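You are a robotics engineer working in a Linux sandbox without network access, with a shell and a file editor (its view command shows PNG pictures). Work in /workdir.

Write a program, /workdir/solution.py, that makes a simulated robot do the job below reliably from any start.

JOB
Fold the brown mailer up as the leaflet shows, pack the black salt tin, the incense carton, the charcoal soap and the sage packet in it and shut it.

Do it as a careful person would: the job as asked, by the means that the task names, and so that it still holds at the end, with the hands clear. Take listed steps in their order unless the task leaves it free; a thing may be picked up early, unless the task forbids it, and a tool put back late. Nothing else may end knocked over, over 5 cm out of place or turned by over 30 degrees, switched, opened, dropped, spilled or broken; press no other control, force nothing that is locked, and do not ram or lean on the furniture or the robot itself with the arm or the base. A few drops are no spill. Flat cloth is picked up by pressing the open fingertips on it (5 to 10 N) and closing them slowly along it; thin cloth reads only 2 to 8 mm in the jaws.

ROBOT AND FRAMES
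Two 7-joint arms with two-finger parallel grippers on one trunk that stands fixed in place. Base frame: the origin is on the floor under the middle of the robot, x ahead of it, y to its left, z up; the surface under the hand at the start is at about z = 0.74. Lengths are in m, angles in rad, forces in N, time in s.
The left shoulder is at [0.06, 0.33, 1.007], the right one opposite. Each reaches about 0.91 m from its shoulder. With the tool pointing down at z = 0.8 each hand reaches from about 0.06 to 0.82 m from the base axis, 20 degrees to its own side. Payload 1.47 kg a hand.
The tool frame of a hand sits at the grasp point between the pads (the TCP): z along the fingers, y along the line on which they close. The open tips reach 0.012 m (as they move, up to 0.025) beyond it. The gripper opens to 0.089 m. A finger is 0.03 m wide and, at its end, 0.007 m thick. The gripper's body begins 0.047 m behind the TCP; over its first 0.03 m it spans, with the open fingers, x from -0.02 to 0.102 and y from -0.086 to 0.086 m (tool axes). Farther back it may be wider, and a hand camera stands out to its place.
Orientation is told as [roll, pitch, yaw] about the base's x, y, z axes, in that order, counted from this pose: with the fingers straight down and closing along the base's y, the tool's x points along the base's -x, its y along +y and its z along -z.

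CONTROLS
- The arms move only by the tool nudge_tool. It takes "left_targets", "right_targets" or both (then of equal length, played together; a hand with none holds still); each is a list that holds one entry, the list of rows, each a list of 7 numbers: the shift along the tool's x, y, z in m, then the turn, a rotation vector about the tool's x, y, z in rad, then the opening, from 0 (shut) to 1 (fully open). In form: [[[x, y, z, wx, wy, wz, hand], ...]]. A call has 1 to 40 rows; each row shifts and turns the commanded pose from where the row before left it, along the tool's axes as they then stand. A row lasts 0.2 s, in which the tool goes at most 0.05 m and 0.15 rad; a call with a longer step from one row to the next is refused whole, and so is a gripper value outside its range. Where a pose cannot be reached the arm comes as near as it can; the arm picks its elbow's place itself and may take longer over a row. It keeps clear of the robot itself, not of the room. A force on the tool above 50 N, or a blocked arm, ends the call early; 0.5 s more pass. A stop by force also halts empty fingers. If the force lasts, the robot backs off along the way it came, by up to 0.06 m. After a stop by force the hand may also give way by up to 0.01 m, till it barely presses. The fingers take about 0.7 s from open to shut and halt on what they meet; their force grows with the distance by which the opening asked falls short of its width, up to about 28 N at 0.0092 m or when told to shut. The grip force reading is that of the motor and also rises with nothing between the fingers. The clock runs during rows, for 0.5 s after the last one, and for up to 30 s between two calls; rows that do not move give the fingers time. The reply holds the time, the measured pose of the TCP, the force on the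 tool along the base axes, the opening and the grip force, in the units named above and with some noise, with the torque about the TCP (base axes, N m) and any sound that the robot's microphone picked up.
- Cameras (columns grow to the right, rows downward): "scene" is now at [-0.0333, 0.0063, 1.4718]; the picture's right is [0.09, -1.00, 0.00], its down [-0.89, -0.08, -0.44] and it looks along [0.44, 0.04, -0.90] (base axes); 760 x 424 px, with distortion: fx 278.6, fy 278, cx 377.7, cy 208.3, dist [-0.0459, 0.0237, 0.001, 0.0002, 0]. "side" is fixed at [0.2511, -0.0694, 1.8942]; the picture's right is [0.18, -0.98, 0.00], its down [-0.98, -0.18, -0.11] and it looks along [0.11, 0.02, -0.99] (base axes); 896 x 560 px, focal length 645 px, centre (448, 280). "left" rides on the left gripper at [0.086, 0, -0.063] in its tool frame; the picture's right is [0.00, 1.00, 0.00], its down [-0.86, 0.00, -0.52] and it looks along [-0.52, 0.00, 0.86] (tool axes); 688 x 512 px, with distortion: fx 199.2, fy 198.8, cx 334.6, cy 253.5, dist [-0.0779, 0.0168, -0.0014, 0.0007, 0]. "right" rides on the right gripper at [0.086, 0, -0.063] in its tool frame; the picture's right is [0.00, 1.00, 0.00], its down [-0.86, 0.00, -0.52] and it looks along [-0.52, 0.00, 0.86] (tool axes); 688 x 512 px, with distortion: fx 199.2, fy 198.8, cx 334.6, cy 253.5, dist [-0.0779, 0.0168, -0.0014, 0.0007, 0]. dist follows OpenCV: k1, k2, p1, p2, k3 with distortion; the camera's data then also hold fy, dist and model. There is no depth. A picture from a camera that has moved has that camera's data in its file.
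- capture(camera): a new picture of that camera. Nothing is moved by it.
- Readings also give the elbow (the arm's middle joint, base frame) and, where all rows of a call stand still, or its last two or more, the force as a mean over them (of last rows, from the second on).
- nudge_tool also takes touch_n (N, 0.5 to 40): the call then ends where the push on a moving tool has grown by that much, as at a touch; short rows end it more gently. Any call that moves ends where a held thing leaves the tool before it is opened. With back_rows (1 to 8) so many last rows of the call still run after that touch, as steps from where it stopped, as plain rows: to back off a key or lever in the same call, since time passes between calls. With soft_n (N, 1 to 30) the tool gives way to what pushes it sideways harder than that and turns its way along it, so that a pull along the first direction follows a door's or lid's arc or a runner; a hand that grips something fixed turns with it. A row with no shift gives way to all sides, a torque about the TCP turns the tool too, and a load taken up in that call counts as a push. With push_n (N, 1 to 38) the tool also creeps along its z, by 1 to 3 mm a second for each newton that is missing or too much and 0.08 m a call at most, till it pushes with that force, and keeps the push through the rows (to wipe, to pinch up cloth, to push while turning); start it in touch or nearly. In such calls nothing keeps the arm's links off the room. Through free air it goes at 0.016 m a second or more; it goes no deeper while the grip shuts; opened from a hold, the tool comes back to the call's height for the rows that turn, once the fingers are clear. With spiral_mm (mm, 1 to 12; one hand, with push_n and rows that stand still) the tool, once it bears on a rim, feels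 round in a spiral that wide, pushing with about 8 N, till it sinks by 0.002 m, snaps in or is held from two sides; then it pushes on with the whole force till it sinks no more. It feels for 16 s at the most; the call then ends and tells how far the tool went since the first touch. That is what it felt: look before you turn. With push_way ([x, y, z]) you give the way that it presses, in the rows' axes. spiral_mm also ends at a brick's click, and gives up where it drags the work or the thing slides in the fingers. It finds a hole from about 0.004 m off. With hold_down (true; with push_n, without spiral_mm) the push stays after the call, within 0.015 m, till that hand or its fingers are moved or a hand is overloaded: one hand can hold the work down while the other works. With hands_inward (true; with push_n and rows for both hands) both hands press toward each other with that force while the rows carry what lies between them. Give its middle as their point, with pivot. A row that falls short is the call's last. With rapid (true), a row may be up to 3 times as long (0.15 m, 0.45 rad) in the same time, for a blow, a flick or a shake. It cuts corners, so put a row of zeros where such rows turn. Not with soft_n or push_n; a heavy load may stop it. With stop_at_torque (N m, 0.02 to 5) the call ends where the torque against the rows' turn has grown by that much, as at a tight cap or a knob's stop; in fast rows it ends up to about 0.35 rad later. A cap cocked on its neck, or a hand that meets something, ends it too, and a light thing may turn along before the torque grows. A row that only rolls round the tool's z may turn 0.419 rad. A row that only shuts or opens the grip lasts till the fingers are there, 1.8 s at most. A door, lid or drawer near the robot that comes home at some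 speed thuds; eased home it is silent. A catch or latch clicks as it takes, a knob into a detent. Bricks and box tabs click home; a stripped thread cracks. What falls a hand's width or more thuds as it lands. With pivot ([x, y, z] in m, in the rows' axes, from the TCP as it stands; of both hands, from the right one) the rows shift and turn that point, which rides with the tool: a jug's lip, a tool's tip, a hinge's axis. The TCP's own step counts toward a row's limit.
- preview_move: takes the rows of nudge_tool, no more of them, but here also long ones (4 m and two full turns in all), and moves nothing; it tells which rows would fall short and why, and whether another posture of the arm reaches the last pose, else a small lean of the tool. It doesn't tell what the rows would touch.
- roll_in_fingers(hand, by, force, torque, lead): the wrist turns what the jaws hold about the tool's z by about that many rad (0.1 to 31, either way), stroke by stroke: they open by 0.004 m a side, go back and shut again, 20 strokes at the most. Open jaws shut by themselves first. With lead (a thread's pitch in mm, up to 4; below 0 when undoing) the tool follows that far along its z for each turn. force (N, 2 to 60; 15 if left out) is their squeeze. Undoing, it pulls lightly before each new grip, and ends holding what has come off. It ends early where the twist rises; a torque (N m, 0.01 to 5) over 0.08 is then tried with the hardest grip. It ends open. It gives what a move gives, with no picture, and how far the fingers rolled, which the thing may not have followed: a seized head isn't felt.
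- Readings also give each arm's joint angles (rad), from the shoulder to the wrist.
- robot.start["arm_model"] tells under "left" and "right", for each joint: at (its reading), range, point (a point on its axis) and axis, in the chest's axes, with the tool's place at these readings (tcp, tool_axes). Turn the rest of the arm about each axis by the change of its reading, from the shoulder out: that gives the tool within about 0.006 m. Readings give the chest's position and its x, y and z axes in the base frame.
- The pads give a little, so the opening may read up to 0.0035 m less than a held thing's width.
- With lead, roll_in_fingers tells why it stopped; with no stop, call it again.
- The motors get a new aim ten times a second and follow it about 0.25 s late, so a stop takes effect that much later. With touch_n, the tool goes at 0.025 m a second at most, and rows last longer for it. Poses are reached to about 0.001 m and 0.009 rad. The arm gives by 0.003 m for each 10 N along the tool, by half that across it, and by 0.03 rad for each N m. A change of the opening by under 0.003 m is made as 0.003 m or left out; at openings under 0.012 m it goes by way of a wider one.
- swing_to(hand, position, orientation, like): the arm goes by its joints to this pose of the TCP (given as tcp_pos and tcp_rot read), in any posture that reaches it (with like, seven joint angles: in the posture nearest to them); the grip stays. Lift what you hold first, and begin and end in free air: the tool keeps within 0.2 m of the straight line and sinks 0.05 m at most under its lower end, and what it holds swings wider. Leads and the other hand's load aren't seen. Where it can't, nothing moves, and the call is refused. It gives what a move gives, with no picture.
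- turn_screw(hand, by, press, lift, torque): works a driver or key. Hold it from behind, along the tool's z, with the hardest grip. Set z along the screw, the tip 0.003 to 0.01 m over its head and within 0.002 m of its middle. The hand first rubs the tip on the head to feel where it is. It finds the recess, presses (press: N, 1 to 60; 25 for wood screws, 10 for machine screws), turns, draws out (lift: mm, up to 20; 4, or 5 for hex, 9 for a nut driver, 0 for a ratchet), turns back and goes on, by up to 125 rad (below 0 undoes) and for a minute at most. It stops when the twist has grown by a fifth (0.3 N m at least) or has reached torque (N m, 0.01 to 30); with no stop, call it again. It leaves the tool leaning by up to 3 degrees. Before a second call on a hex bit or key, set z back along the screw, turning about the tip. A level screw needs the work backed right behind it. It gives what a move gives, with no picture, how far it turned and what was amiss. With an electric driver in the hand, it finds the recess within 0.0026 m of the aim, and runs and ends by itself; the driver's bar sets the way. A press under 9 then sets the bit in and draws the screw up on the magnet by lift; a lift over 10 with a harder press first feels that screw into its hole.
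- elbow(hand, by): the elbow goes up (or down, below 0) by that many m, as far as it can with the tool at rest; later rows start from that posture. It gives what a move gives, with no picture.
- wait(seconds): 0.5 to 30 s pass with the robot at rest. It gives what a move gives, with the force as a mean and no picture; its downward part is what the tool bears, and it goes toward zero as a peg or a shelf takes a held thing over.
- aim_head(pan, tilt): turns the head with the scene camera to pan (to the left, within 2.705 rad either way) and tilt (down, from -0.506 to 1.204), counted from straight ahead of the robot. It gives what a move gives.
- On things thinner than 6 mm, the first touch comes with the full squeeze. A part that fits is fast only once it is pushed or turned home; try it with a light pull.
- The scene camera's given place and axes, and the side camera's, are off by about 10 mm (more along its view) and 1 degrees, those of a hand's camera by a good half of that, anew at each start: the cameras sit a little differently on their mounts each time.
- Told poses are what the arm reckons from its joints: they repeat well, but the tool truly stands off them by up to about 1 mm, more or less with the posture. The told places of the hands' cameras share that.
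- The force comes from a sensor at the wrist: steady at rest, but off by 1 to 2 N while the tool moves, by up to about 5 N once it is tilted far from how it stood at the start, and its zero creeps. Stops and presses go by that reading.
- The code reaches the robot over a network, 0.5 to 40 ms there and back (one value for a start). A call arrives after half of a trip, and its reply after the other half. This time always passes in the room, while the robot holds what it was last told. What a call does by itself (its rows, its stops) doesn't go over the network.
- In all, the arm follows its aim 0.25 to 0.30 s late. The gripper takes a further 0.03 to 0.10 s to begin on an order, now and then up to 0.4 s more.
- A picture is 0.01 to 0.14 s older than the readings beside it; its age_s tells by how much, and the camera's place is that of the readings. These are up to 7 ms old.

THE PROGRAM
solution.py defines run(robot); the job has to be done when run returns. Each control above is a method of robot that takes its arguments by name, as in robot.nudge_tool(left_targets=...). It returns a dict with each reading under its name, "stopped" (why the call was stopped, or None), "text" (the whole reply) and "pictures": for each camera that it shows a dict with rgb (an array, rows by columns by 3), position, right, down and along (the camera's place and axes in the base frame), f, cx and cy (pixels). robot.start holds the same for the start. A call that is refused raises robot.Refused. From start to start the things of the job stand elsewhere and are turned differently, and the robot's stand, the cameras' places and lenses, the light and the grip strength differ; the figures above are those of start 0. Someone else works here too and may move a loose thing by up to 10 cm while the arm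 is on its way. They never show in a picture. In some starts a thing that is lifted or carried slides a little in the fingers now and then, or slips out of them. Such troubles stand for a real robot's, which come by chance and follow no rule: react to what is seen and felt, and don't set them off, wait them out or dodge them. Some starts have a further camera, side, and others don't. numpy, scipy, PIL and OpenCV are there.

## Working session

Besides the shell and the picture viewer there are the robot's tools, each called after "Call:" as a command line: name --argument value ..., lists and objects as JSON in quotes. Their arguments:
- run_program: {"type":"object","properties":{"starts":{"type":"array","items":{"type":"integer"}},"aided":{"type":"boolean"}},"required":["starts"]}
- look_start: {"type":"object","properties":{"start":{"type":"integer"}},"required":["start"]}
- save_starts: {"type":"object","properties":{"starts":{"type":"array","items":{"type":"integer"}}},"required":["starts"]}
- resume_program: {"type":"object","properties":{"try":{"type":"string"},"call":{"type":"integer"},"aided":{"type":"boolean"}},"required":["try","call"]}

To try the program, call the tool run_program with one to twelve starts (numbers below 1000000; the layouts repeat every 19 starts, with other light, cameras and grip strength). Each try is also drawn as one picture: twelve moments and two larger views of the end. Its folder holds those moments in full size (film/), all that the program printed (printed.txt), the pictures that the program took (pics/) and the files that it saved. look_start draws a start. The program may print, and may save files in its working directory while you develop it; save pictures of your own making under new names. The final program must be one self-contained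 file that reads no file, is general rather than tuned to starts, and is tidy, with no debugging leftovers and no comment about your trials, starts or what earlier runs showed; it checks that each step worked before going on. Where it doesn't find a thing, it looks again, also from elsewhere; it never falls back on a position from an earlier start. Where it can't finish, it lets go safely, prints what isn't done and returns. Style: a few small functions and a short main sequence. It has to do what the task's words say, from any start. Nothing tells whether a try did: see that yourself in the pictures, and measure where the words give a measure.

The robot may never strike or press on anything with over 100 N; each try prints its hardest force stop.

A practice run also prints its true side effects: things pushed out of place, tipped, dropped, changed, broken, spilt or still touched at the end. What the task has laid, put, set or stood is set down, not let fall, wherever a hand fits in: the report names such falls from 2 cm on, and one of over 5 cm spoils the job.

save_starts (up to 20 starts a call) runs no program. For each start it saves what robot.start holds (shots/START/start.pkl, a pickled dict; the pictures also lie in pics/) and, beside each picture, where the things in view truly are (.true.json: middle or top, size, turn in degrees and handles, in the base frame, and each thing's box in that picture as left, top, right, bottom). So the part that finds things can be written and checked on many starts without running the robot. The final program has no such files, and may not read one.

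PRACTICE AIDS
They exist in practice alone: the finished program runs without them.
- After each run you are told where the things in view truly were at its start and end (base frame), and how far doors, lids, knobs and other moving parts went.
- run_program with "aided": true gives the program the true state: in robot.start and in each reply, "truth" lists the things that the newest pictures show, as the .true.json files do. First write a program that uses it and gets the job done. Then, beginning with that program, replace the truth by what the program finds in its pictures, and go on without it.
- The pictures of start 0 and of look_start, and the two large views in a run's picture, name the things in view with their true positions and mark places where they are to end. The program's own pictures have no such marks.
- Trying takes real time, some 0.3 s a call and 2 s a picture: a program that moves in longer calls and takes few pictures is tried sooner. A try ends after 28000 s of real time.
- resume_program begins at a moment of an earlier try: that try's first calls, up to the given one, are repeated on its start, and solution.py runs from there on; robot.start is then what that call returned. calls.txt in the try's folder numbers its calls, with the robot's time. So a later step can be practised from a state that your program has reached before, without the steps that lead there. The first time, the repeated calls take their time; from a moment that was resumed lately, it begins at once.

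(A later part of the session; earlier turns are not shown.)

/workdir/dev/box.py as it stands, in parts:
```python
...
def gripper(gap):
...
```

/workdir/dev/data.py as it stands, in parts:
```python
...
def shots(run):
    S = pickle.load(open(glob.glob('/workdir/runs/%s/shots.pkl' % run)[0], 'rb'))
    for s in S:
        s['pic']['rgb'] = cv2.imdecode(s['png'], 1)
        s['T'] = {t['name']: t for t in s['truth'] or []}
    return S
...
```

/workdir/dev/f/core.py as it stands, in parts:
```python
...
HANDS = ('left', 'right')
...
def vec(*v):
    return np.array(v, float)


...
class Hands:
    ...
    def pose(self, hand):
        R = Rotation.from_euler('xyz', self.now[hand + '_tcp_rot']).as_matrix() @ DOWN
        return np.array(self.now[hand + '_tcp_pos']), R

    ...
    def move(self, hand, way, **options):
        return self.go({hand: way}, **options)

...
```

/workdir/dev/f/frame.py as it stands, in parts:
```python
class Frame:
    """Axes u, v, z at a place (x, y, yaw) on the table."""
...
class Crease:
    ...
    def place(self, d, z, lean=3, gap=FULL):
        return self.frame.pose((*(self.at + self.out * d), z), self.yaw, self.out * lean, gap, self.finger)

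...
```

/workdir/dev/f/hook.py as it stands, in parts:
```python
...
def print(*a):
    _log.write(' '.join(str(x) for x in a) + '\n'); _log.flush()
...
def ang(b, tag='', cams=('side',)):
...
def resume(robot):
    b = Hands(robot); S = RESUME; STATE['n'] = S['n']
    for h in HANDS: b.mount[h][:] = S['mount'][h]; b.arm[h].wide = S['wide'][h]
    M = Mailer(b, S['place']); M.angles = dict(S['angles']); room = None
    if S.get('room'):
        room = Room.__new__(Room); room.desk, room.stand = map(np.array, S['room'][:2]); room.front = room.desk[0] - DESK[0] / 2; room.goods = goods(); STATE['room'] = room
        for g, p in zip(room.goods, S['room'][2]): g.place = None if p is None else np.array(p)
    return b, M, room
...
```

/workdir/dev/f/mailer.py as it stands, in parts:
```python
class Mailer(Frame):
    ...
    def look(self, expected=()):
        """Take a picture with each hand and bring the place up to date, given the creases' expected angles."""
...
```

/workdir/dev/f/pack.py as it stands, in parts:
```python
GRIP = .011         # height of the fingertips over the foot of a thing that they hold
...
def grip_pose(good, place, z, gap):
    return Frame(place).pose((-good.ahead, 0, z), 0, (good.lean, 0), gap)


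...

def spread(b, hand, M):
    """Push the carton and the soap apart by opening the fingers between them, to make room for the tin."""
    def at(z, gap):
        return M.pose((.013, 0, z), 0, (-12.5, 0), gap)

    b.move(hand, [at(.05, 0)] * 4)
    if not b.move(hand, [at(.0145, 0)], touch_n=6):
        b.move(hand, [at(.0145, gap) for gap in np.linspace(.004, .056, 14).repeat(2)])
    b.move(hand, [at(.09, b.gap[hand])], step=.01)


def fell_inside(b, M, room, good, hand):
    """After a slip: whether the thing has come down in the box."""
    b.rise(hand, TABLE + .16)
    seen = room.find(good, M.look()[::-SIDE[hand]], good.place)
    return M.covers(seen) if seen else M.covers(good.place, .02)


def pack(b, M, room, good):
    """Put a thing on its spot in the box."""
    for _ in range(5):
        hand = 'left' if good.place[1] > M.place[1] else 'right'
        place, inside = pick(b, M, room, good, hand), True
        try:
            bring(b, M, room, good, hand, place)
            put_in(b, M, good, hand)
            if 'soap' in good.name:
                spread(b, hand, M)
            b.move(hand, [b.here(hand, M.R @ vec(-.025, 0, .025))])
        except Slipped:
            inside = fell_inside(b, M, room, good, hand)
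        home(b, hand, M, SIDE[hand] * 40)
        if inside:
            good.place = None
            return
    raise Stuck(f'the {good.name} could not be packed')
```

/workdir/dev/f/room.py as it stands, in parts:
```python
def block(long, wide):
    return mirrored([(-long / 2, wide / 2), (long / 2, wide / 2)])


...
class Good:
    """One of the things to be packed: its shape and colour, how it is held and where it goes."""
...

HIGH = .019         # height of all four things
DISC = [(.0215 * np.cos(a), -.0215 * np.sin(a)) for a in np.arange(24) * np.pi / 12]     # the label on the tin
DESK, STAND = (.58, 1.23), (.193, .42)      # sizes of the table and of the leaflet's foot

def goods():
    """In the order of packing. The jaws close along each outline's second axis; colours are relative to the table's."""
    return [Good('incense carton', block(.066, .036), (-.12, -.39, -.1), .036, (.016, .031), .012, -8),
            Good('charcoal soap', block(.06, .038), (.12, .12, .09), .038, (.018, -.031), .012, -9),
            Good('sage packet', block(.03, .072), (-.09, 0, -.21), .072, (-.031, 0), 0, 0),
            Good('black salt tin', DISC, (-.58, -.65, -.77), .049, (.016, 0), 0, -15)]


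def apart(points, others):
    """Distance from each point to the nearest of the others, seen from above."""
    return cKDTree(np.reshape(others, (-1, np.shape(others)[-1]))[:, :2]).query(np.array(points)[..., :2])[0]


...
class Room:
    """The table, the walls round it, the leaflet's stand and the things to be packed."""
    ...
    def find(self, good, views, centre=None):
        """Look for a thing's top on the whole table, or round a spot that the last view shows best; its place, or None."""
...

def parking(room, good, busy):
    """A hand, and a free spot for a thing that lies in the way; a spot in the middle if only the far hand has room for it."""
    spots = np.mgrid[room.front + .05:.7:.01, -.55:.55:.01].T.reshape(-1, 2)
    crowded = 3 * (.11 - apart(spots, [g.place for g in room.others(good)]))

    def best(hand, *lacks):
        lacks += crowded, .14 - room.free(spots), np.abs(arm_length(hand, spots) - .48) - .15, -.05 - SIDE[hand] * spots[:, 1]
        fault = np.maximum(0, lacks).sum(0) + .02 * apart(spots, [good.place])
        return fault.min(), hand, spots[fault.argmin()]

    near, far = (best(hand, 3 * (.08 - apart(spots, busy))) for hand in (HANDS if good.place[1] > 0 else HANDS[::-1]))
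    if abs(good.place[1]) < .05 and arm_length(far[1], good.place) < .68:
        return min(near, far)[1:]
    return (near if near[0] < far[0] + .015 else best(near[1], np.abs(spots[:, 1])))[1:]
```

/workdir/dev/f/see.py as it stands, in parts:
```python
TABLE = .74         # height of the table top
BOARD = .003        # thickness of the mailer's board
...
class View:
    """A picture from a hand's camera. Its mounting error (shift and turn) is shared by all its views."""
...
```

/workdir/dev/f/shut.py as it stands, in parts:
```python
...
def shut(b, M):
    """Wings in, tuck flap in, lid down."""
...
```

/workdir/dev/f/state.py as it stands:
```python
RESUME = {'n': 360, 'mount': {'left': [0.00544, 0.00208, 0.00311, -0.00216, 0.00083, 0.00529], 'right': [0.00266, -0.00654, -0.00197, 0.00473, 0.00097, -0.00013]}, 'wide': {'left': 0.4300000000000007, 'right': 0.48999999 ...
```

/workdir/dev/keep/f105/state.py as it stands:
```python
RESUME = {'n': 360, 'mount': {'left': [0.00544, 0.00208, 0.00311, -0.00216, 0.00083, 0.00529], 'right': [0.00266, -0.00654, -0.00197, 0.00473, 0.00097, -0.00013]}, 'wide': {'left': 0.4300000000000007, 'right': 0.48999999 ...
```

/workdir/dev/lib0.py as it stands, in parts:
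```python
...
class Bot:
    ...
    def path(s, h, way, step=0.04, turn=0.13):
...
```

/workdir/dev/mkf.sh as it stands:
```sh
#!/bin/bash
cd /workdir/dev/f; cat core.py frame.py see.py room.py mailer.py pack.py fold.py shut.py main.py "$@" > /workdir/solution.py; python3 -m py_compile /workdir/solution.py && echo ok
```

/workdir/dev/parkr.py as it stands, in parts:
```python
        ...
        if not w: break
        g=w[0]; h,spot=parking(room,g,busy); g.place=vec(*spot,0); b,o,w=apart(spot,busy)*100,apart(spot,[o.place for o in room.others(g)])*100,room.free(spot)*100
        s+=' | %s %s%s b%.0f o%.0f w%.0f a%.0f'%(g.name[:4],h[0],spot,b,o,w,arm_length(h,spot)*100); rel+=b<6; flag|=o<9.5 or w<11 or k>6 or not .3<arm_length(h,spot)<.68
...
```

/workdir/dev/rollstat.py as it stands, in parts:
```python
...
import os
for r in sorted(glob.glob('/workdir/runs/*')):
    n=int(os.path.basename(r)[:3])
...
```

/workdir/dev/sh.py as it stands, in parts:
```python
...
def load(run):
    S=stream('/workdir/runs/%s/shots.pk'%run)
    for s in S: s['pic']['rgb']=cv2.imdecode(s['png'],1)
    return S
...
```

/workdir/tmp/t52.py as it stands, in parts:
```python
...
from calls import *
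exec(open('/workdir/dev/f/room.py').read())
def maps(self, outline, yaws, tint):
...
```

```bash
cd /workdir; cat > dev/t.py <<'E'
import sys, box
from parkt import *
M=Frame((0,0,0))
def clear(tag,pose):
    p,R,g=pose; X=np.vstack(list(box.gripper(g).values()))@R.T+p-(0,0,TABLE)
    lo=X[X[:,2]<.068]; hi=X[(X[:,2]<.235)]
    print(tag,'left %.1f right %.1f front %.1f back/lid %.1f'%((.085-lo[:,1].max())*1e3,(.085+lo[:,1].min())*1e3,(lo[:,0].min()+.0548)*1e3,(.0548-hi[np.abs(hi[:,1])<.14][:,0].max())*1e3),
      'at item top v[%.1f %.1f] u[%.1f %.1f]'%tuple(f(X[X[:,2]<.0225][:,i])*1e3 for i in (1,0) for f in (np.min,np.max)))
G={g.name[:4]:g for g in goods()}
for n,spot in (('ince',(.016,.031)),('char',(.018,-.031)),('sage',(-.031,0)),('blac',(.016,0)),('blac',(.016,.024)),('blac',(.016,.028)),('ince',(.016,-.034)),('ince',(.016,-.037)),('char',(.018,-.006))):
    g=G[n]; clear('%s %s'%(n,spot),grip_pose(g,(*spot,0),BOARD+GRIP-.001,g.width+.005))
for c,gap in ((0,0),(0,.056),(-.007,0),(-.007,.05)):
    clear('spread %s %s'%(c,gap),M.pose((.013,c,.0145),0,(-12.5,0),gap))
E
cd dev; ./py t.py
```

```text
ince (0.016, 0.031) left -13.2 right 48.8 front 32.9 back/lid 7.4 at item top v[-2.0 64.0] u[-12.4 18.2]
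char (0.018, -0.031) left 47.9 right -14.1 front 33.9 back/lid 7.3 at item top v[-65.0 3.0] u[-10.5 20.1]
sage (-0.031, 0) left 10.5 right 10.5 front 8.8 back/lid 27.8 at item top v[-51.0 51.0] u[-46.0 -16.0]
blac (0.016, 0) left 12.3 right 12.3 front -51.9 back/lid 8.4 at item top v[-39.5 39.5] u[-1.3 29.8]
blac (0.016, 0.024) left -11.7 right 36.3 front -51.9 back/lid 8.4 at item top v[-15.5 63.5] u[-1.3 29.8]
blac (0.016, 0.028) left -15.7 right 40.3 front -51.9 back/lid 8.4 at item top v[-11.5 67.5] u[-1.3 29.8]
ince (0.016, -0.034) left 51.8 right -16.2 front 32.9 back/lid 7.4 at item top v[-67.0 -1.0] u[-12.4 18.2]
ince (0.016, -0.037) left 54.8 right -19.2 front 32.9 back/lid 7.4 at item top v[-70.0 -4.0] u[-12.4 18.2]
char (0.018, -0.006) left 22.9 right 10.9 front 33.9 back/lid 7.3 at item top v[-40.0 28.0] u[-10.5 20.1]
spread 0 0 left 35.0 right 35.0 front 37.7 back/lid 7.1 at item top v[-12.5 12.5] u[-4.0 27.0]
spread 0 0.056 left 11.5 right 11.5 front -51.5 back/lid 6.5 at item top v[-40.5 40.5] u[-4.0 27.0]
spread -0.007 0 left 42.0 right 28.0 front 37.7 back/lid 7.1 at item top v[-19.5 5.5] u[-4.0 27.0]
spread -0.007 0.05 left 21.0 right 7.0 front 37.7 back/lid 6.8 at item top v[-44.5 30.5] u[-4.0 27.0]
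```

```bash
cd /workdir; python3 - <<'E'
p='dev/f/room.py'; s=open(p).read()
a=s.index("    return [Good('incense carton'"); b=s.index("def apart(")
s=s[:a]+'''    return [Good('black salt tin', DISC, (-.58, -.65, -.77), .049, (.016, .008), 0, -15),
            Good('incense carton', block(.066, .036), (-.12, -.39, -.1), .036, (.016, -.029), .012, -8),
            Good('charcoal soap', block(.06, .038), (.12, .12, .09), .038, (.018, MIDDLE), .012, -9),
            Good('sage packet', block(.03, .072), (-.09, 0, -.21), .072, (-.031, 0), 0, 0)]


'''+s[b:]
s=s.replace("HIGH = .019         # height of all four things\n","HIGH = .019         # height of all four things\nMIDDLE = -.0065     # where the soap lies in the box, between the tin and the carton\n")
s=s.replace('''def parking(room, good, busy):''','''def parking(room, good, busy, mailer):''')
s=s.replace("best(near[1], np.abs(spots[:, 1])))[1:]","best(near[1], np.abs(spots[:, 1]), .13 - apart(spots, [mailer])))[1:]")
open(p,'w').write(s)
p='dev/f/pack.py'; s=open(p).read()
s=s.replace("parking(room, good, busy)","parking(room, good, busy, M.place)")
a=s.index("def spread("); b=s.index("def fell_inside(")
s=s[:a]+'''def shove(b, M, good, hand):
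    """The hand is too wide to set a thing down by a side wall: push it there by opening the fingers beside it."""
    def at(opened, z):
        first = good.spot[1] - np.sign(good.spot[1]) * (good.width / 2 + .016)
        return M.pose((.013, first + (MIDDLE - first) * opened, z), 0, (-12.5, 0), .051 * opened)

    b.move(hand, [at(0, .05)] * 4)
    if not b.move(hand, [at(0, .0145)], touch_n=6):
        b.move(hand, [at(opened, .0145) for opened in np.linspace(.08, 1, 14).repeat(2)])
    b.move(hand, [(*at(1, .09)[:2], b.gap[hand])], step=.01)


'''+s[b:]
s=s.replace("""            if 'soap' in good.name:
                spread(b, hand, M)
""","""            if good in room.goods[:2]:
                shove(b, M, good, hand)
""")
open(p,'w').write(s)
E
sed -i 's/parking(room,g,busy)/parking(room,g,busy,p)/' dev/parkt.py dev/parkr.py
grep -n -B1 -A1 "lock" runs/105_start39/log.txt | cut -c1-150; cat dev/res.py; cat dev/items.py
```

```text
42-393 draw_upright e[ 0.1 -0.9 -0.1] back=87/87 front=88/88 lw=39/35 lid=-1/0
43:  #420 lock: heard: click, click
44-434  e[ 0.4 -1.3 -0.3] lbe=90/90 lfe=90/90 ll=90/90 lr=91/90 lw=90/90 lid=2/0
45:  #448 lock: heard: click, click
46-467  e[-1.   0.7 -0.4] rfe=90/90 rl=90/90 rr=89/90 rw=90/90
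"""res.py RUN N [fit] -> dev/f/state.py with the state at the last look up to call N"""
from calls import *
run,n=sys.argv[1],int(sys.argv[2]); L=[c for c in stream('/workdir/runs/%s/calls.pk'%run) if 'look' in c and c['look']<=n]
A={}
for c in L: A.update({k:v for k,v in c['true'][1].items() if abs(v)>2 or k in A})
c=L[-1]; li=lambda x:None if x is None else np.round(x,5).tolist()
fit=len(sys.argv)>3
S=dict(n=n,mount={h:li(m) for h,m in c['mount'].items()},wide={h:float(c.get('wide',{}).get(h,.45)) for h in HANDS},place=li(c['place'] if fit or c['true'][0] is None else c['true'][0]),
  angles={k:float(v) for k,v in (c['angles'] if fit else {**c['angles'],**A}).items()},room=c.get('room') and (li(c['room'][0]),li(c['room'][1]),[li(p) for p in c['room'][2]]))
open('/workdir/dev/f/state.py','w').write('RESUME = %r\n'%S); print(c['look'],c['who'],S['place'],{k:round(v) for k,v in S['angles'].items()})
from calls import *
for run in sys.argv[1:]:
    print('==', run); F=None; last={}
    for s in stream('/workdir/runs/%s/shots.pk'%run):
        T={t['name']:t for t in s['truth'] or []}
        m=T.get('brown mailer')
        if m: F=Frame((*m['centre'][:2], m['yaw']+90))
        out=[]
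        for n in ('incense carton','charcoal soap','sage packet','black salt tin'):
            t=T.get(n)
            if t and m:
                p=np.round((np.array(t['centre'])-F.point(0,0,0))@F.R*1e3); y=(t['yaw']-F.place[2]+45)%90-45
                if abs(p[0])<60 and abs(p[1])<95 and (n not in last or np.abs(last[n]-p).max()>1.5): out.append('%s %s %.0f%s'%(n[:5],p,y if 'tin' not in n else 0,' tilt %s'%t['tilt'] if t.get('tilt') else '')); last[n]=p
        if out: print(s['n'],s['tag'],'; '.join(out))
```

```bash
cd /workdir; dev/py dev/res.py 105_start39 468 fit; cat > dev/f/e.py <<'E'
_sh = shove
def shove(b, M, good, hand):
    ang(b, 'before shove', ('left', 'right', 'side')); _sh(b, M, good, hand); ang(b, 'after shove', ('left', 'right', 'side'))
def run(robot):
    g = RESUME['room'][2]; g.insert(0, g.pop())
    b, M, room = resume(robot)
    for good in room.goods:
        pack(b, M, room, good); M.look()
    shut(b, M)
E
dev/mkf.sh hook.py state.py e.py
```

```text
467  [0.39104, 0.03368, -1.40389] {'front': 90, 'back': 89, 'tuck': 9, 'lid': 0, 'left back ear': 90, 'left front ear': 90, 'right back ear': 90, 'right front ear': 90, 'left wall': 90, 'left rim': 90, 'left lining': 90, 'right wall': 90, 'right rim': 90, 'right lining': 90}
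ok
```

Call:
resume_program --try "105_start39" --call 468 --aided true

```text
start 39: the program ran to its end; ended at 1149 s after 223 calls; force stops 0; side effects: none; picture: runs/106_start39/film.png
truly, at the start (base frame, m): brown mailer middle [0.419, -0.018, 0.741], turned -98.0 degrees; black salt tin middle [0.571, 0.159, 0.749], turned 100.0 degrees; brown mailer inside top [0.423, -0.019, 0.743], turned -98.0 degrees; incense carton middle [0.728, 0.147, 0.749], turned 42.0 degrees; charcoal soap middle [0.416, -0.448, 0.749], turned 25.0 degrees; sage packet middle [0.523, -0.347, 0.749], turned 99.0 degrees; brown mailer left wall top middle [0.44, 0.14, 0.741], turned to 0.0 degrees (shut 90.0, open 0.0); brown mailer left inner wall middle [0.445, 0.174, 0.741], turned to 0.0 degrees (shut 90.0, open 0.0); brown mailer left outer wall middle [0.435, 0.106, 0.741], turned to -0.0 degrees (shut 90.0, open 0.0); brown mailer right inner wall middle [0.393, -0.21, 0.741], turned to 0.0 degrees (shut 90.0, open 0.0); brown mailer right wall top middle [0.397, -0.177, 0.741], turned to 0.0 degrees (shut 90.0, open 0.0); brown mailer left front ear middle [0.348, 0.107, 0.741], turned to -0.0 degrees (shut 90.0, open 0.0); brown mailer right outer wall middle [0.402, -0.142, 0.741], turned to -0.0 degrees (shut 90.0, open 0.0); brown mailer left back ear middle [0.52, 0.084, 0.741], turned to 0.0 degrees (shut 90.0, open 0.0); brown mailer right back ear middle [0.489, -0.144, 0.741], turned to 0.0 degrees (shut 90.0, open 0.0); brown mailer right lid wing middle [0.578, -0.146, 0.741], turned to 0.0 degrees (shut 90.0, open 0.0)
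truly, at the end (base frame, m): brown mailer middle [0.383, 0.036, 0.741], turned -92.0 degrees; brown mailer inside top [0.387, 0.036, 0.743], turned -92.0 degrees; brown mailer right wall top middle [0.38, -0.054, 0.804], turned to 93.3 degrees (shut 90.0, open 0.0); brown mailer left wall top middle [0.385, 0.126, 0.804], turned to 93.2 degrees (shut 90.0, open 0.0); brown mailer right outer wall middle [0.38, -0.057, 0.773], turned to 89.6 degrees (shut 90.0, open 0.0); brown mailer left outer wall middle [0.385, 0.13, 0.773], turned to 89.6 degrees (shut 90.0, open 0.0); brown mailer right lid wing middle [0.381, -0.046, 0.779], turned to 90.5 degrees (shut 90.0, open 0.0); brown mailer right inner wall middle [0.38, -0.05, 0.773], turned to 86.1 degrees (shut 90.0, open 0.0); brown mailer left inner wall middle [0.385, 0.123, 0.773], turned to 86.1 degrees (shut 90.0, open 0.0); brown mailer lid middle [0.383, 0.036, 0.802], turned to 91.5 degrees (shut 90.0, open 0.0); brown mailer front wall middle [0.326, 0.038, 0.773], turned to 89.5 degrees (shut 90.0, open 0.0); brown mailer tuck flap middle [0.329, 0.038, 0.772], turned to 88.1 degrees (shut 90.0, open 0.0); brown mailer back wall middle [0.439, 0.035, 0.773], turned to 90.9 degrees (shut 90.0, open 0.0); leaflet middle [0.716, -0.421, 0.873], turned -91.0 degrees
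truly, parts that move: brown mailer left wall top turns from 90 (shut) to 0 (open) degrees: 0 at the start, -0.2 to 98.5 on the way, 93.2 at the end; brown mailer left inner wall turns from 90 (shut) to 0 (open) degrees: 0 at the start, 0 to 100.8 on the way, 86.1 at the end; brown mailer left outer wall turns from 90 (shut) to 0 (open) degrees: -0 at the start, -0 to 91.2 on the way, 89.6 at the end; brown mailer right inner wall turns from 90 (shut) to 0 (open) degrees: 0 at the start, 0 to 103.3 on the way, 86.1 at the end; brown mailer right wall top turns from 90 (shut) to 0 (open) degrees: 0 at the start, -0.3 to 98.4 on the way, 93.3 at the end; brown mailer left front ear turns from 90 (shut) to 0 (open) degrees: -0 at the start, -9.3 to 126 on the way, 89.5 at the end; brown mailer right outer wall turns from 90 (shut) to 0 (open) degrees: -0 at the start, -0 to 91.1 on the way, 89.6 at the end; brown mailer left back ear turns from 90 (shut) to 0 (open) degrees: 0 at the start, -1.2 to 133.9 on the way, 89.5 at the end
```

```bash
cd /workdir; grep -E "shove|pick|put_in|#" runs/106_start39/log.txt | cut -c1-150; dev/py dev/items.py 106_start39; dev/py dev/calls.py 106_start39 469 560 l | grep -E "shove|set_down|carry" | cut -c1-100
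```

```text
476 pick black salt tin left [  0.598   0.329 398.428] 0.048 17.3
482 pack/put_in e[ 0.1  2.  -0.6] back=89/89 front=90/90 lbe=90/90 ll=88/90 lr=91/90 lw=90/90 rr=89/90 tuck=10/9
491 before shove [ 0.392  0.033 -1.   ] back=89.4 front=89.6 lbe=89.5 ll=88.0 lr=91.3 lw=89.6 lg=-0.9 lid=1.7 rr=89.3 tuck=9.6
498 after shove [ 0.392  0.035 -1.   ] rbe=89.5 rl=90.1 rw=89.6 rg=-0.7
512 pick incense carton left [ 0.678  0.25  50.   ] 0.0356 6.5
518 pack/put_in e[-0.   1.9 -0.7] rbe=90/90
527 before shove  rfe=89.5
534 after shove  
548 pick charcoal soap right [ 0.415 -0.449 24.   ] 0.038 17.7
554 pack/put_in e[ 0.2 -0.2 -0.2] 
574 pick sage packet right [  0.524  -0.348 190.   ] 0.0716 5.5
580 pack/put_in e[-0.1  0.  -0.4] 
== 106_start39
481 pack/put_in black [13.  8. 95.] 0
489 pack/shove/ang black [14. 10. 13.] 0
496 pack/shove/ang black [16. 50. 13.] 0
517 pack/put_in incen [ 14. -30.  93.] -1
525 pack/shove/ang incen [ 14. -28.  12.] -1
532 pack/shove/ang incen [ 16. -56.  12.] 1; black [16. 53. 13.] 0
553 pack/put_in charc [18. -7. 92.] -1
564  charc [19. -7. 12.] 0
579 pack/put_in sage  [-31.   0.  95.] -1
590  sage  [-30.   0.  12.] 1
671 shut incen [ 18. -55.  12.] 2
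485 carry nu |l tip[16.1  9.6 45.9] g48 F[ 0.6  0.5 -0.3]
486 carry nu |l tip[16.2 10.1 13.2] g48 F[ 0.8  0.7 -0.5]
487 set_down nu |l tip[16.  10.1 14. ] g54 F[ 0.7  0.6 -0.1]
488 set_down nu |l tip[16.3  9.6 89.6] g54 F[ 0.4  0.3 -0.5]
492 shove nu |l tip[ 13.2 -30.7  49.4] g0 F[ 0.3  0.4 -0.4]
493 shove nu |l tip[ 12.5 -30.4  14.4] g0 F[ 0.2  0.1 -0.1]
494 shove nu |l tip[13.  -5.2 14.9] g51 F[-0.1 -0.8  2.7]
495 shove nu |l tip[13.1 -5.  89.7] g51 F[ 0.5  0.  -0.4]
521 carry nu |l tip[  3.5 -27.   45.4] g36 F[-0.   0.2 -0.1]
522 carry nu |l tip[  3.2 -27.3  13.1] g36 F[ 0.2  0.3 -0.2]
523 set_down nu |l tip[  3.3 -27.3  13.7] g41 F[0.2 0.4 0.1]
524 set_down nu |l tip[  3.2 -27.2  90.3] g41 F[ 0.3 -0.1 -0.6]
528 shove nu |l tip[12.8  6.  50.3] g0 F[ 0.2  0.4 -0.2]
529 shove nu |l tip[12.3  6.4 14.2] g0 F[ 0.4  0.3 -0.4]
530 shove nu |l tip[12.4 -5.1 15.1] g51 F[-0.1  0.3 -0.1]
531 shove nu |l tip[11.9 -4.6 90.6] g51 F[ 0.7  0.2 -0.2]
557 carry nu |l tip[-26.4 263.  200.2] g89 F[-0.2 -0.3 -0.2]
558 carry nu |l tip[-26.5 263.  200.2] g89 F[-0.2 -0.3 -0.1]
559 set_down nu |l tip[-26.5 263.  200.2] g89 F[-0.1 -0.3 -0.1]
560 set_down nu |l tip[-26.5 263.  200.2] g89 F[-0.4 -0.4  0. ]
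```

```bash
cd /workdir; sed -i 's/^MIDDLE = -.0065     #/MIDDLE = -.007      #/' dev/f/room.py; sed -i 's/\.051 \* opened/.05 * opened/' dev/f/pack.py; cat > dev/findt.py <<'E'
import glob, os
from parkt import *
def stream(p,n):
    out=[]
    with open(p,'rb') as f:
        while len(out)<n:
            try: out.append(pickle.load(f))
            except Exception: break
    return out
runs=[r for r in sorted(glob.glob('/workdir/runs/*')) if int(os.path.basename(r)[:3])>=74 and os.path.exists(r+'/shots.pk')]
seen=set()
for r in runs:
    st=int(r.split('start')[1]); S=stream(r+'/shots.pk',14)
    if st in seen or len(S)<12 or 'survey' not in S[0]['tag']: continue
    seen.add(st)
    if len(seen)%2!=int(sys.argv[1]): continue
    mount={s['hand']:s['mount'] for s in S[8:] if s['hand'] in HANDS}; T={}
    for s in S[:8]: s['pic']['rgb']=cv2.imdecode(s['png'],1); T.update({t['name']:t for t in s['truth'] or []})
    views=[View(s['pic'],mount[s['hand']]) for s in S[:8]]; m=T['brown mailer']
    room=Room(views,vec(*m['centre'][:2],m['yaw']+90)); out=[]
    for g in room.goods:
        g.place=room.find(g,views); out.append(None if g.place is None else round(1e3*np.linalg.norm(np.subtract(g.place[:2],T[g.name]['centre'][:2])),1))
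    print(st,out,flush=True)
E
cd dev; (./py findt.py 0 > ../tmp/a.txt 2>&1 & ./py findt.py 1 > ../tmp/b.txt 2>&1; wait); cat ../tmp/a.txt ../tmp/b.txt | sed 's/np.float64//g' | tr '\n' ';'; echo; ./py parkt.py | cut -c1-8,50-
```

```text
10 [(1.7), (1.6), (1.9), (1.5)];1 [(1.1), (1.4), (2.7), (0.9)];6 [(1.1), (0.7), (0.5), (1.8)];11 [(1.6), (1.2), (0.7), (0.5)];18 [(2.5), (1.4), (0.8), (1.1)];3 [(2.3), (1.2), (1.0), (3.2)];5 [(1.9), (2.3), (3.1), (2.3)];9 [(1.7), (1.3), (0.5), (0.4)];15 [(1.0), (1.3), (0.9), (0.2)];36 [(1.5), (0.7), (0.0), (1.1)];52 [(1.5), (2.4), (0.7), (1.0)];56 [(2.1), (0.9), (1.5), (1.7)];42 [(3.9), (1.5), (1.4), (1.3)];39 [(1.1), (1.5), (1.9), (0.5)];71 [(1.7), (1.6), (0.8), (1.3)];0 [(1.2), (1.4), (0.8), (2.0)];4 [(2.5), (1.1), (1.6), (1.2)];14 [(2.0), (1.3), (1.3), (2.5)];8 [(0.3), (0.4), (1.6), (1.3)];16 [(1.9), (1.8), (0.4), (0.5)];2 [(0.7), (1.7), (1.4), (1.5)];12 [(0.8), (0.9), (1.8), (1.7)];7 [(1.3), (0.8), (1.2), (2.3)];13 [(1.5), (1.2), (1.0), (0.7)];28 [(0.4), (1.9), (0.7), (1.6)];40 [(0.1), (2.4), (1.3), (0.7)];54 [(0.5), (1.2), (1.1), (0.5)];38 [(1.2), (2.4), (0.9), (1.1)];48 [(0.9), (0.6), (2.7), (0.6)];41 [(2.0), (0.7), (0.2), (1.8)];
 0 front0.13]: | blac l[0.61 0.35] b8 o30 w17 | ince l[0.61 0.46] b8 o11 w13
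 1 front0.04]: | blac l[0.6  0.26] b8 o17 w28 | ince l[0.69 0.33] b16 o11 w19
 2 front0.04]: | blac l[0.6  0.28] b8 o11 w18 | ince l[0.6  0.39] b9 o11 w15 | sage r[ 0.38 -0.41] b13 o12 w15
 3 front0.04]: | blac l[0.6  0.34] b8 o12 w18 | ince l[0.64 0.24] b8 o11 w14
 4 front0.04]: | blac l[0.62 0.26] b8 o13 w24 | ince l[0.67 0.36] b15 o11 w14
 5 front0.07]: | blac l[0.4  0.47] b8 o23 w19 | char r[ 0.39 -0.33] b8 o15 w15 | sage r[ 0.4  -0.44] b19 o11 w13
 6 front0.04]: | ince l[0.6  0.37] b8 o34 w16
 7 front0.04]: | blac l[0.47 0.44] b8 o20 w20 | ince l[0.36 0.47] b11 o11 w17 | char r[ 0.39 -0.36] b8 o12 w23 | sage r[ 0.5  -0.36] b8 o11 w16
 8 front0.03]: | blac l[0.59 0.29] b8 o12 w19 | ince l[0.58 0.4 ] b9 o11 w14
 9 front0.04]: | blac l[0.38 0.44] b8 o28 w14 | ince l[0.49 0.44] b8 o11 w14
10 front0.04]: | blac l[0.6  0.34] b8 o25 w16 | ince l[0.69 0.27] b9 o11 w14
11 front0.04]: | blac l[0.6  0.28] b8 o11 w26 | ince l[0.68 0.36] b16 o11 w18 | sage r[ 0.5  -0.36] b8 o11 w14
12 front0.04]: | blac l[0.6  0.33] b8 o12 w21 | sage r[ 0.4  -0.36] b8 o20 w25
13 front0.08]: | blac l[0.62 0.3 ] b8 o33 w21 | char r[ 0.44 -0.32] b8 o19 w14 | sage r[ 0.38 -0.41] b17 o11 w13
14 front0.04]: | blac l[0.63 0.36] b8 o21 w13 | ince l[0.42 0.  ] b0 o36 w29 | ince r[ 0.35 -0.51] b23 o11 w21
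15 front0.05]: | blac l[0.37 0.45] b8 o12 w19 | ince l[0.48 0.45] b8 o11 w19 | char r[ 0.43 -0.37] b10 o11 w14 | sage r[ 0.36 -0.46] b19 o11 w13
16 front0.08]: | blac l[0.48 0.48] b8 o11 w22 | char r[ 0.47 -0.32] b8 o33 w18 | sage l[0.61 0.45] b8 o13 w25
17 front0.05]: | char r[ 0.39 -0.35] b8 o11 w21 | sage r[ 0.45 -0.45] b18 o12 w14
18 front0.04]: | blac l[0.38 0.44] b8 o27 w15 | ince l[0.63 0.32] b8 o28 w20 | char r[ 0.47 -0.36] b8 o11 w14
```

```bash
cd /workdir && wc -l dev/f/*.py && cat dev/mkf.sh && cat dev/f/core.py dev/f/frame.py
```

```text
    1 dev/f/cheat.py
  232 dev/f/core.py
    9 dev/f/e.py
  252 dev/f/fold.py
   43 dev/f/frame.py
  117 dev/f/hook.py
  113 dev/f/mailer.py
   41 dev/f/main.py
  174 dev/f/pack.py
  194 dev/f/room.py
  196 dev/f/see.py
   97 dev/f/shut.py
    1 dev/f/state.py
 1470 total
#!/bin/bash
cd /workdir/dev/f; cat core.py frame.py see.py room.py mailer.py pack.py fold.py shut.py main.py "$@" > /workdir/solution.py; python3 -m py_compile /workdir/solution.py && echo ok
import re
from contextlib import suppress
from functools import cached_property, partial
from itertools import permutations

import cv2
import numpy as np
from scipy.optimize import least_squares
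from scipy.spatial import cKDTree
from scipy.spatial.transform import Rotation

HANDS = ('left', 'right')
SIDE = {'left': 1, 'right': -1}
OTHER = {'left': 'right', 'right': 'left'}
OUT = {'left': -90, 'right': 90}    # yaw at which a hand's camera is on its outer side
DOWN = np.diag([-1., 1., -1.])      # tool axes with the fingers straight down
FULL = 0.0888                       # widest opening
HOLD = 35                           # force with which one hand holds the mailer down for the other


class Stuck(Exception):
    """A step did not work."""


def vec(*v):
    return np.array(v, float)


def rot(axis, deg):
    return Rotation.from_euler(axis, deg, degrees=True).as_matrix()


def rotvec(R):
    return Rotation.from_matrix(R).as_rotvec()


def turned(v):
    return Rotation.from_rotvec(v).as_matrix()


def reach(gap):
    """How far the fingertips stand beyond the TCP at this opening."""
    return np.sqrt(.055 ** 2 - (gap / 2 - .0089) ** 2) - .0299


class Arm:
    """Kinematics of one arm, from the robot's own model."""

    def __init__(self, model, chest):
        self.at, self.range = np.array(model['at']), np.array(model['range'])
        self.points = np.array(model['point']) + chest
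        self.axes = np.array(model['axis']) / np.linalg.norm(model['axis'], axis=1)[:, None]
        self.tcp = np.array(model['tcp']) + chest
        self.R = Rotation.from_matrix(np.array(model['tool_axes']).T).as_matrix()
        self.out = vec(0, np.sign(self.points[0][1]), 0)
        self.wide = .33     # how far out to its side the elbow may go

    def forward(self, q):
        R, t, points, axes = np.eye(3), np.zeros(3), [], []
        for point, axis, Q in zip(self.points, self.axes, turned(self.axes * (q - self.at)[:, None])):
            points.append(R @ point + t)
            axes.append(R @ axis)
            t, R = t + R @ (point - Q @ point), R @ Q
        p, points, axes = R @ self.tcp + t, np.array(points), np.array(axes)
        return p, R @ self.R, np.vstack([np.cross(axes, p - points).T, axes.T]), points

    def bearing(self, point):
        return np.arctan2(point[1] - self.points[0][1], point[0] - self.points[0][0])

    def swept(self, start, end):
        """By how many degrees the hand turns if it goes from one spot to another with its wrist still."""
        return np.degrees(self.bearing(end) - self.bearing(start))

    def elbow(self, q):
        return self.forward(q)[3][3] @ self.out

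    def follow(self, q, p, R, wide=np.inf, upright=False):
        """The joint angles next to q for a pose, with the elbow upright or at most so far out; and the error left."""
        for _ in range(60):
            a, B, J, points = self.forward(q)
            over = max(0, points[3] @ self.out - wide)
            err = np.r_[p - a, .3 * rotvec(R @ B.T), -q[2] if upright else -over]
            if np.abs(err).max() < 1e-4:
                break
            elbow = np.eye(7)[2] if upright else np.cross(J[3:].T, points[3] - points) @ self.out * (np.arange(7) < 3) * (over > 0)
            J = np.vstack([J[:3], .3 * J[3:], elbow])
            step = J.T @ np.linalg.solve(J @ J.T + 2e-4 * np.eye(7), err)
            q = q + step * min(1, .4 / np.abs(step).max())
        return q, np.abs(err).max()

    def chain(self, q, poses, wide=np.inf):
        for p, R, _ in poses:
            q = self.follow(q, p, R, wide)[0]
            yield q

    def solve(self, p, R):
        """Joint angles for a pose, with the elbow up and not too far out; and how badly they do."""
        q = vec(self.bearing(p - R[:, 2] * .2) * self.axes[0][2], 0, 0, 2.2, 0, 1, 0)
        q[6] = rotvec(self.forward(q)[1].T @ R)[2] * np.sign(self.axes[6] @ self.R[:, 2])
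        q, error = self.follow(self.follow(q, p, R, upright=True)[0], p, R, self.wide)
        q[[4, 6]] = (q[[4, 6]] + np.pi) % (2 * np.pi) - np.pi
        margin = np.minimum(q - self.range[:, 0], self.range[:, 1] - q)
        return q, error + .1 * np.maximum(0, .2 - margin).sum()


class Hands:
    """Both hands, moved by absolute poses (position, axes, opening) in the base frame."""

    def __init__(self, robot):
        self.robot, self.now = robot, robot.start
        chest = np.array(robot.start['chest position'])
        self.arm = {h: Arm(robot.start['arm_model'][h], chest) for h in HANDS}
        self.aim = {h: self.pose(h) for h in HANDS}
        self.gap = {h: self.now[h + '_opening'] for h in HANDS}
        self.mount = {h: np.zeros(6) for h in HANDS}
        self.clicks, self.jolts, self.carrying = 0, 0, None

    def view(self, hand):
        return View(self.robot.capture(camera=hand)['pictures'][hand], self.mount[hand])

    def pose(self, hand):
        R = Rotation.from_euler('xyz', self.now[hand + '_tcp_rot']).as_matrix() @ DOWN
        return np.array(self.now[hand + '_tcp_pos']), R

    def force(self, hand):
        return np.array(self.now[hand + '_force'])

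    def holds(self, hand):
        return self.now[hand + '_gripper_force'] > 1.5 and self.now[hand + '_opening'] > self.gap[hand] + .0005

    def steps(self, ways, step, turn):
        """Cut the hands' ways into steps short enough for a row, keeping the hands in time with each other."""
        last = [(*self.aim[h], self.gap[h]) for h in ways]
        for poses in zip(*ways.values()):
            legs = [(p, R, gap, q - p, rotvec(R.T @ Q), g - gap) for (p, R, gap), (q, Q, g) in zip(last, poses)]
            n = int(np.ceil(max(max(np.linalg.norm(leg[3]) / step, np.linalg.norm(leg[4]) / turn, .5) for leg in legs) - 1e-6))
            for t in np.arange(1, n + 1) / n:
                yield [(p + shift * t, R @ turned(spin * t), gap + wider * t) for p, R, gap, shift, spin, wider in legs]
            last = poses

    def note(self, reply, hands):
        """Take in the reply to a move; True if something harmless has cut it short and it is to go on."""
        holding = [h for h in HANDS if h not in hands and self.force(h)[2] > .8 * HOLD]
        self.now, stop = reply, reply['stopped'] or ''
        self.clicks += str(reply.get('heard')).count('click')
        if stop:
            self.aim.update({h: self.pose(h) for h in (*hands, *holding)})
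        if holding and f'{holding[0]} hand' in stop and self.jolts < 3:     # a jolt ends the hold of a resting hand
            self.jolts += 1
            self.press(holding[0], HOLD)
            return True
        if 'limit' in stop or 'blocked' in stop:
            raise Stuck(f'an arm met something ({stop})')
        return 'held thing' in stop and not self.carrying

    def go(self, ways, step=.04, turn=.13, **options):
        """Lead one or both hands through lists of poses; True if the move was stopped early."""
        steps = list(self.steps(ways, step, turn))
        while steps:
            rows = {h: [] for h in ways}
            for poses in steps[:40]:
                for hand, (q, Q, gap) in zip(ways, poses):
                    p, R = self.aim[hand]
                    rows[hand].append(np.r_[R.T @ (q - p), rotvec(R.T @ Q), np.clip(gap / FULL, 0, 1)].tolist())
                    self.aim[hand], self.gap[hand] = (q, Q), gap
            reply = self.robot.nudge_tool(**{h + '_targets': [rows[h]] for h in ways}, **options)
            if self.note(reply, ways):
                row = re.search(r'in row (\d+)', reply['text'])
                rest = steps[int(row[1]) - 1 if row else 0:] or steps[-1:]
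                return self.go(dict(zip(ways, zip(*rest))), step, turn, **options)
            if 'push_n' in options:
                self.aim.update({h: self.pose(h) for h in ways})
            if self.now['stopped']:
                return True
            steps = steps[40:]
        return False

    def move(self, hand, way, **options):
        return self.go({hand: way}, **options)

    def here(self, hand, shift=(0, 0, 0), gap=None):
        p, R = self.aim[hand]
        return p + shift, R, self.gap[hand] if gap is None else gap

    def travel(self, hand, way, **options):
        """A move through free air; by short swings where rows would let the elbow stray toward the wall."""
        arm, poses = self.arm[hand], [step[0] for step in self.steps({hand: way}, .04, .13)]
        joints = np.array(self.now[hand + '_joint angles'])
        wide = max(arm.wide, arm.elbow(joints) - .012)
        if max(map(arm.elbow, arm.chain(joints, poses))) > wide + .015:
            for pose, like in zip(poses, arm.chain(joints, poses, wide)):
                self.swing(hand, (*pose[:2], self.gap[hand]), like)
            way = way[-1:]
        return self.move(hand, way, **options)

    def swing(self, hand, pose, like=None):
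        """Go by the joints to a pose in free air, in the elbow-up posture unless another is given; then set the grip."""
        p, R = self.aim[hand] = pose[:2]
        like = self.arm[hand].solve(p, R)[0] if like is None else like
        if self.note(self.robot.swing_to(hand=hand, position=p.tolist(), like=like.tolist(),
                                         orientation=Rotation.from_matrix(R @ DOWN).as_euler('xyz').tolist()), [hand]):
            self.swing(hand, pose, like)
        elif abs(pose[2] - self.gap[hand]) > .003:
            self.move(hand, [pose])

    def touch(self, hand, shift, force=3, step=.04):
        return self.move(hand, [self.here(hand, shift)], touch_n=force, step=step)

    def settle(self, hand, pose):
        """Go to a pose in free air and take up any difference between the robot's aim and ours."""
        self.move(hand, [pose])
        self.aim[hand] = self.pose(hand)
        self.move(hand, [pose])

    def rise(self, hand, to):
        """Straight up till the TCP is at this height."""
        for _ in range(3):
            lack = to - self.pose(hand)[0][2]
            if lack > .005:
                self.travel(hand, [self.here(hand, (0, 0, lack))])
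                self.aim[hand] = self.pose(hand)

    def hold_down(self, hand, force=HOLD):
        self.touch(hand, (0, 0, -.03))
        self.press(hand, force)

    def press(self, hand, force):
        """Press down on what the fingers touch, without pushing it aside, and keep pressing."""
        down = dict(push_way=(self.aim[hand][1].T @ vec(0, 0, -1)).tolist(), hold_down=True)
        for share in (.5, 1, 1):
            ease = self.force(hand) * vec(1, 1, 0) * (2 if share == 1 and self.force(hand)[2] < .7 * force else 1) * .0005
            self.move(hand, [self.here(hand, ease)] * 5, push_n=force * share, **down)


class Frame:
    """Axes u, v, z at a place (x, y, yaw) on the table."""

    def __init__(self, place):
        self.place = np.array(place, float)

    @property
    def R(self):
        return rot('z', self.place[2])

    def point(self, u, v, z):
        return vec(*self.place[:2], TABLE) + self.R @ vec(u, v, z)

    def spot(self, at):
        return vec(*self.point(*at, 0)[:2], self.place[2])

    def pose(self, at, yaw=0, lean=(0, 0), gap=0., finger=0):
        """The pose that puts a fingertip (-1, 1, or 0 for between them) at a point; the wrist leans toward u, v."""
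        R = self.R @ turned(np.radians([-lean[1], lean[0], 0])) @ rot('z', yaw) @ DOWN
        return self.point(*at) - R @ vec(0, finger * gap / 2, reach(gap)), R, gap

    def tip(self, pose, gap, finger=0):
        return self.R.T @ (pose[0] + pose[1] @ vec(0, finger * gap / 2, reach(gap)) - self.point(0, 0, 0))


class Crease:
    """A level crease of the mailer, worked by the outer finger of a hand that closes across it."""

    def __init__(self, frame, at, out, yaw):
        self.frame, self.at, self.out, self.yaw = frame, vec(*at), vec(*out), yaw
        self.finger = np.sign(rot('z', yaw)[:2, 1] @ self.out)

    def place(self, d, z, lean=3, gap=FULL):
        return self.frame.pose((*(self.at + self.out * d), z), self.yaw, self.out * lean, gap, self.finger)

    def arc(self, r, deg, lean=3, gap=FULL, z=0.):
        return self.place(r * np.cos(np.radians(deg)), z + r * np.sin(np.radians(deg)), lean, gap)

    def tip(self, pose, gap=FULL):
        p = self.frame.tip(pose, gap, self.finger)
        return (p[:2] - self.at) @ self.out, p[2]
```

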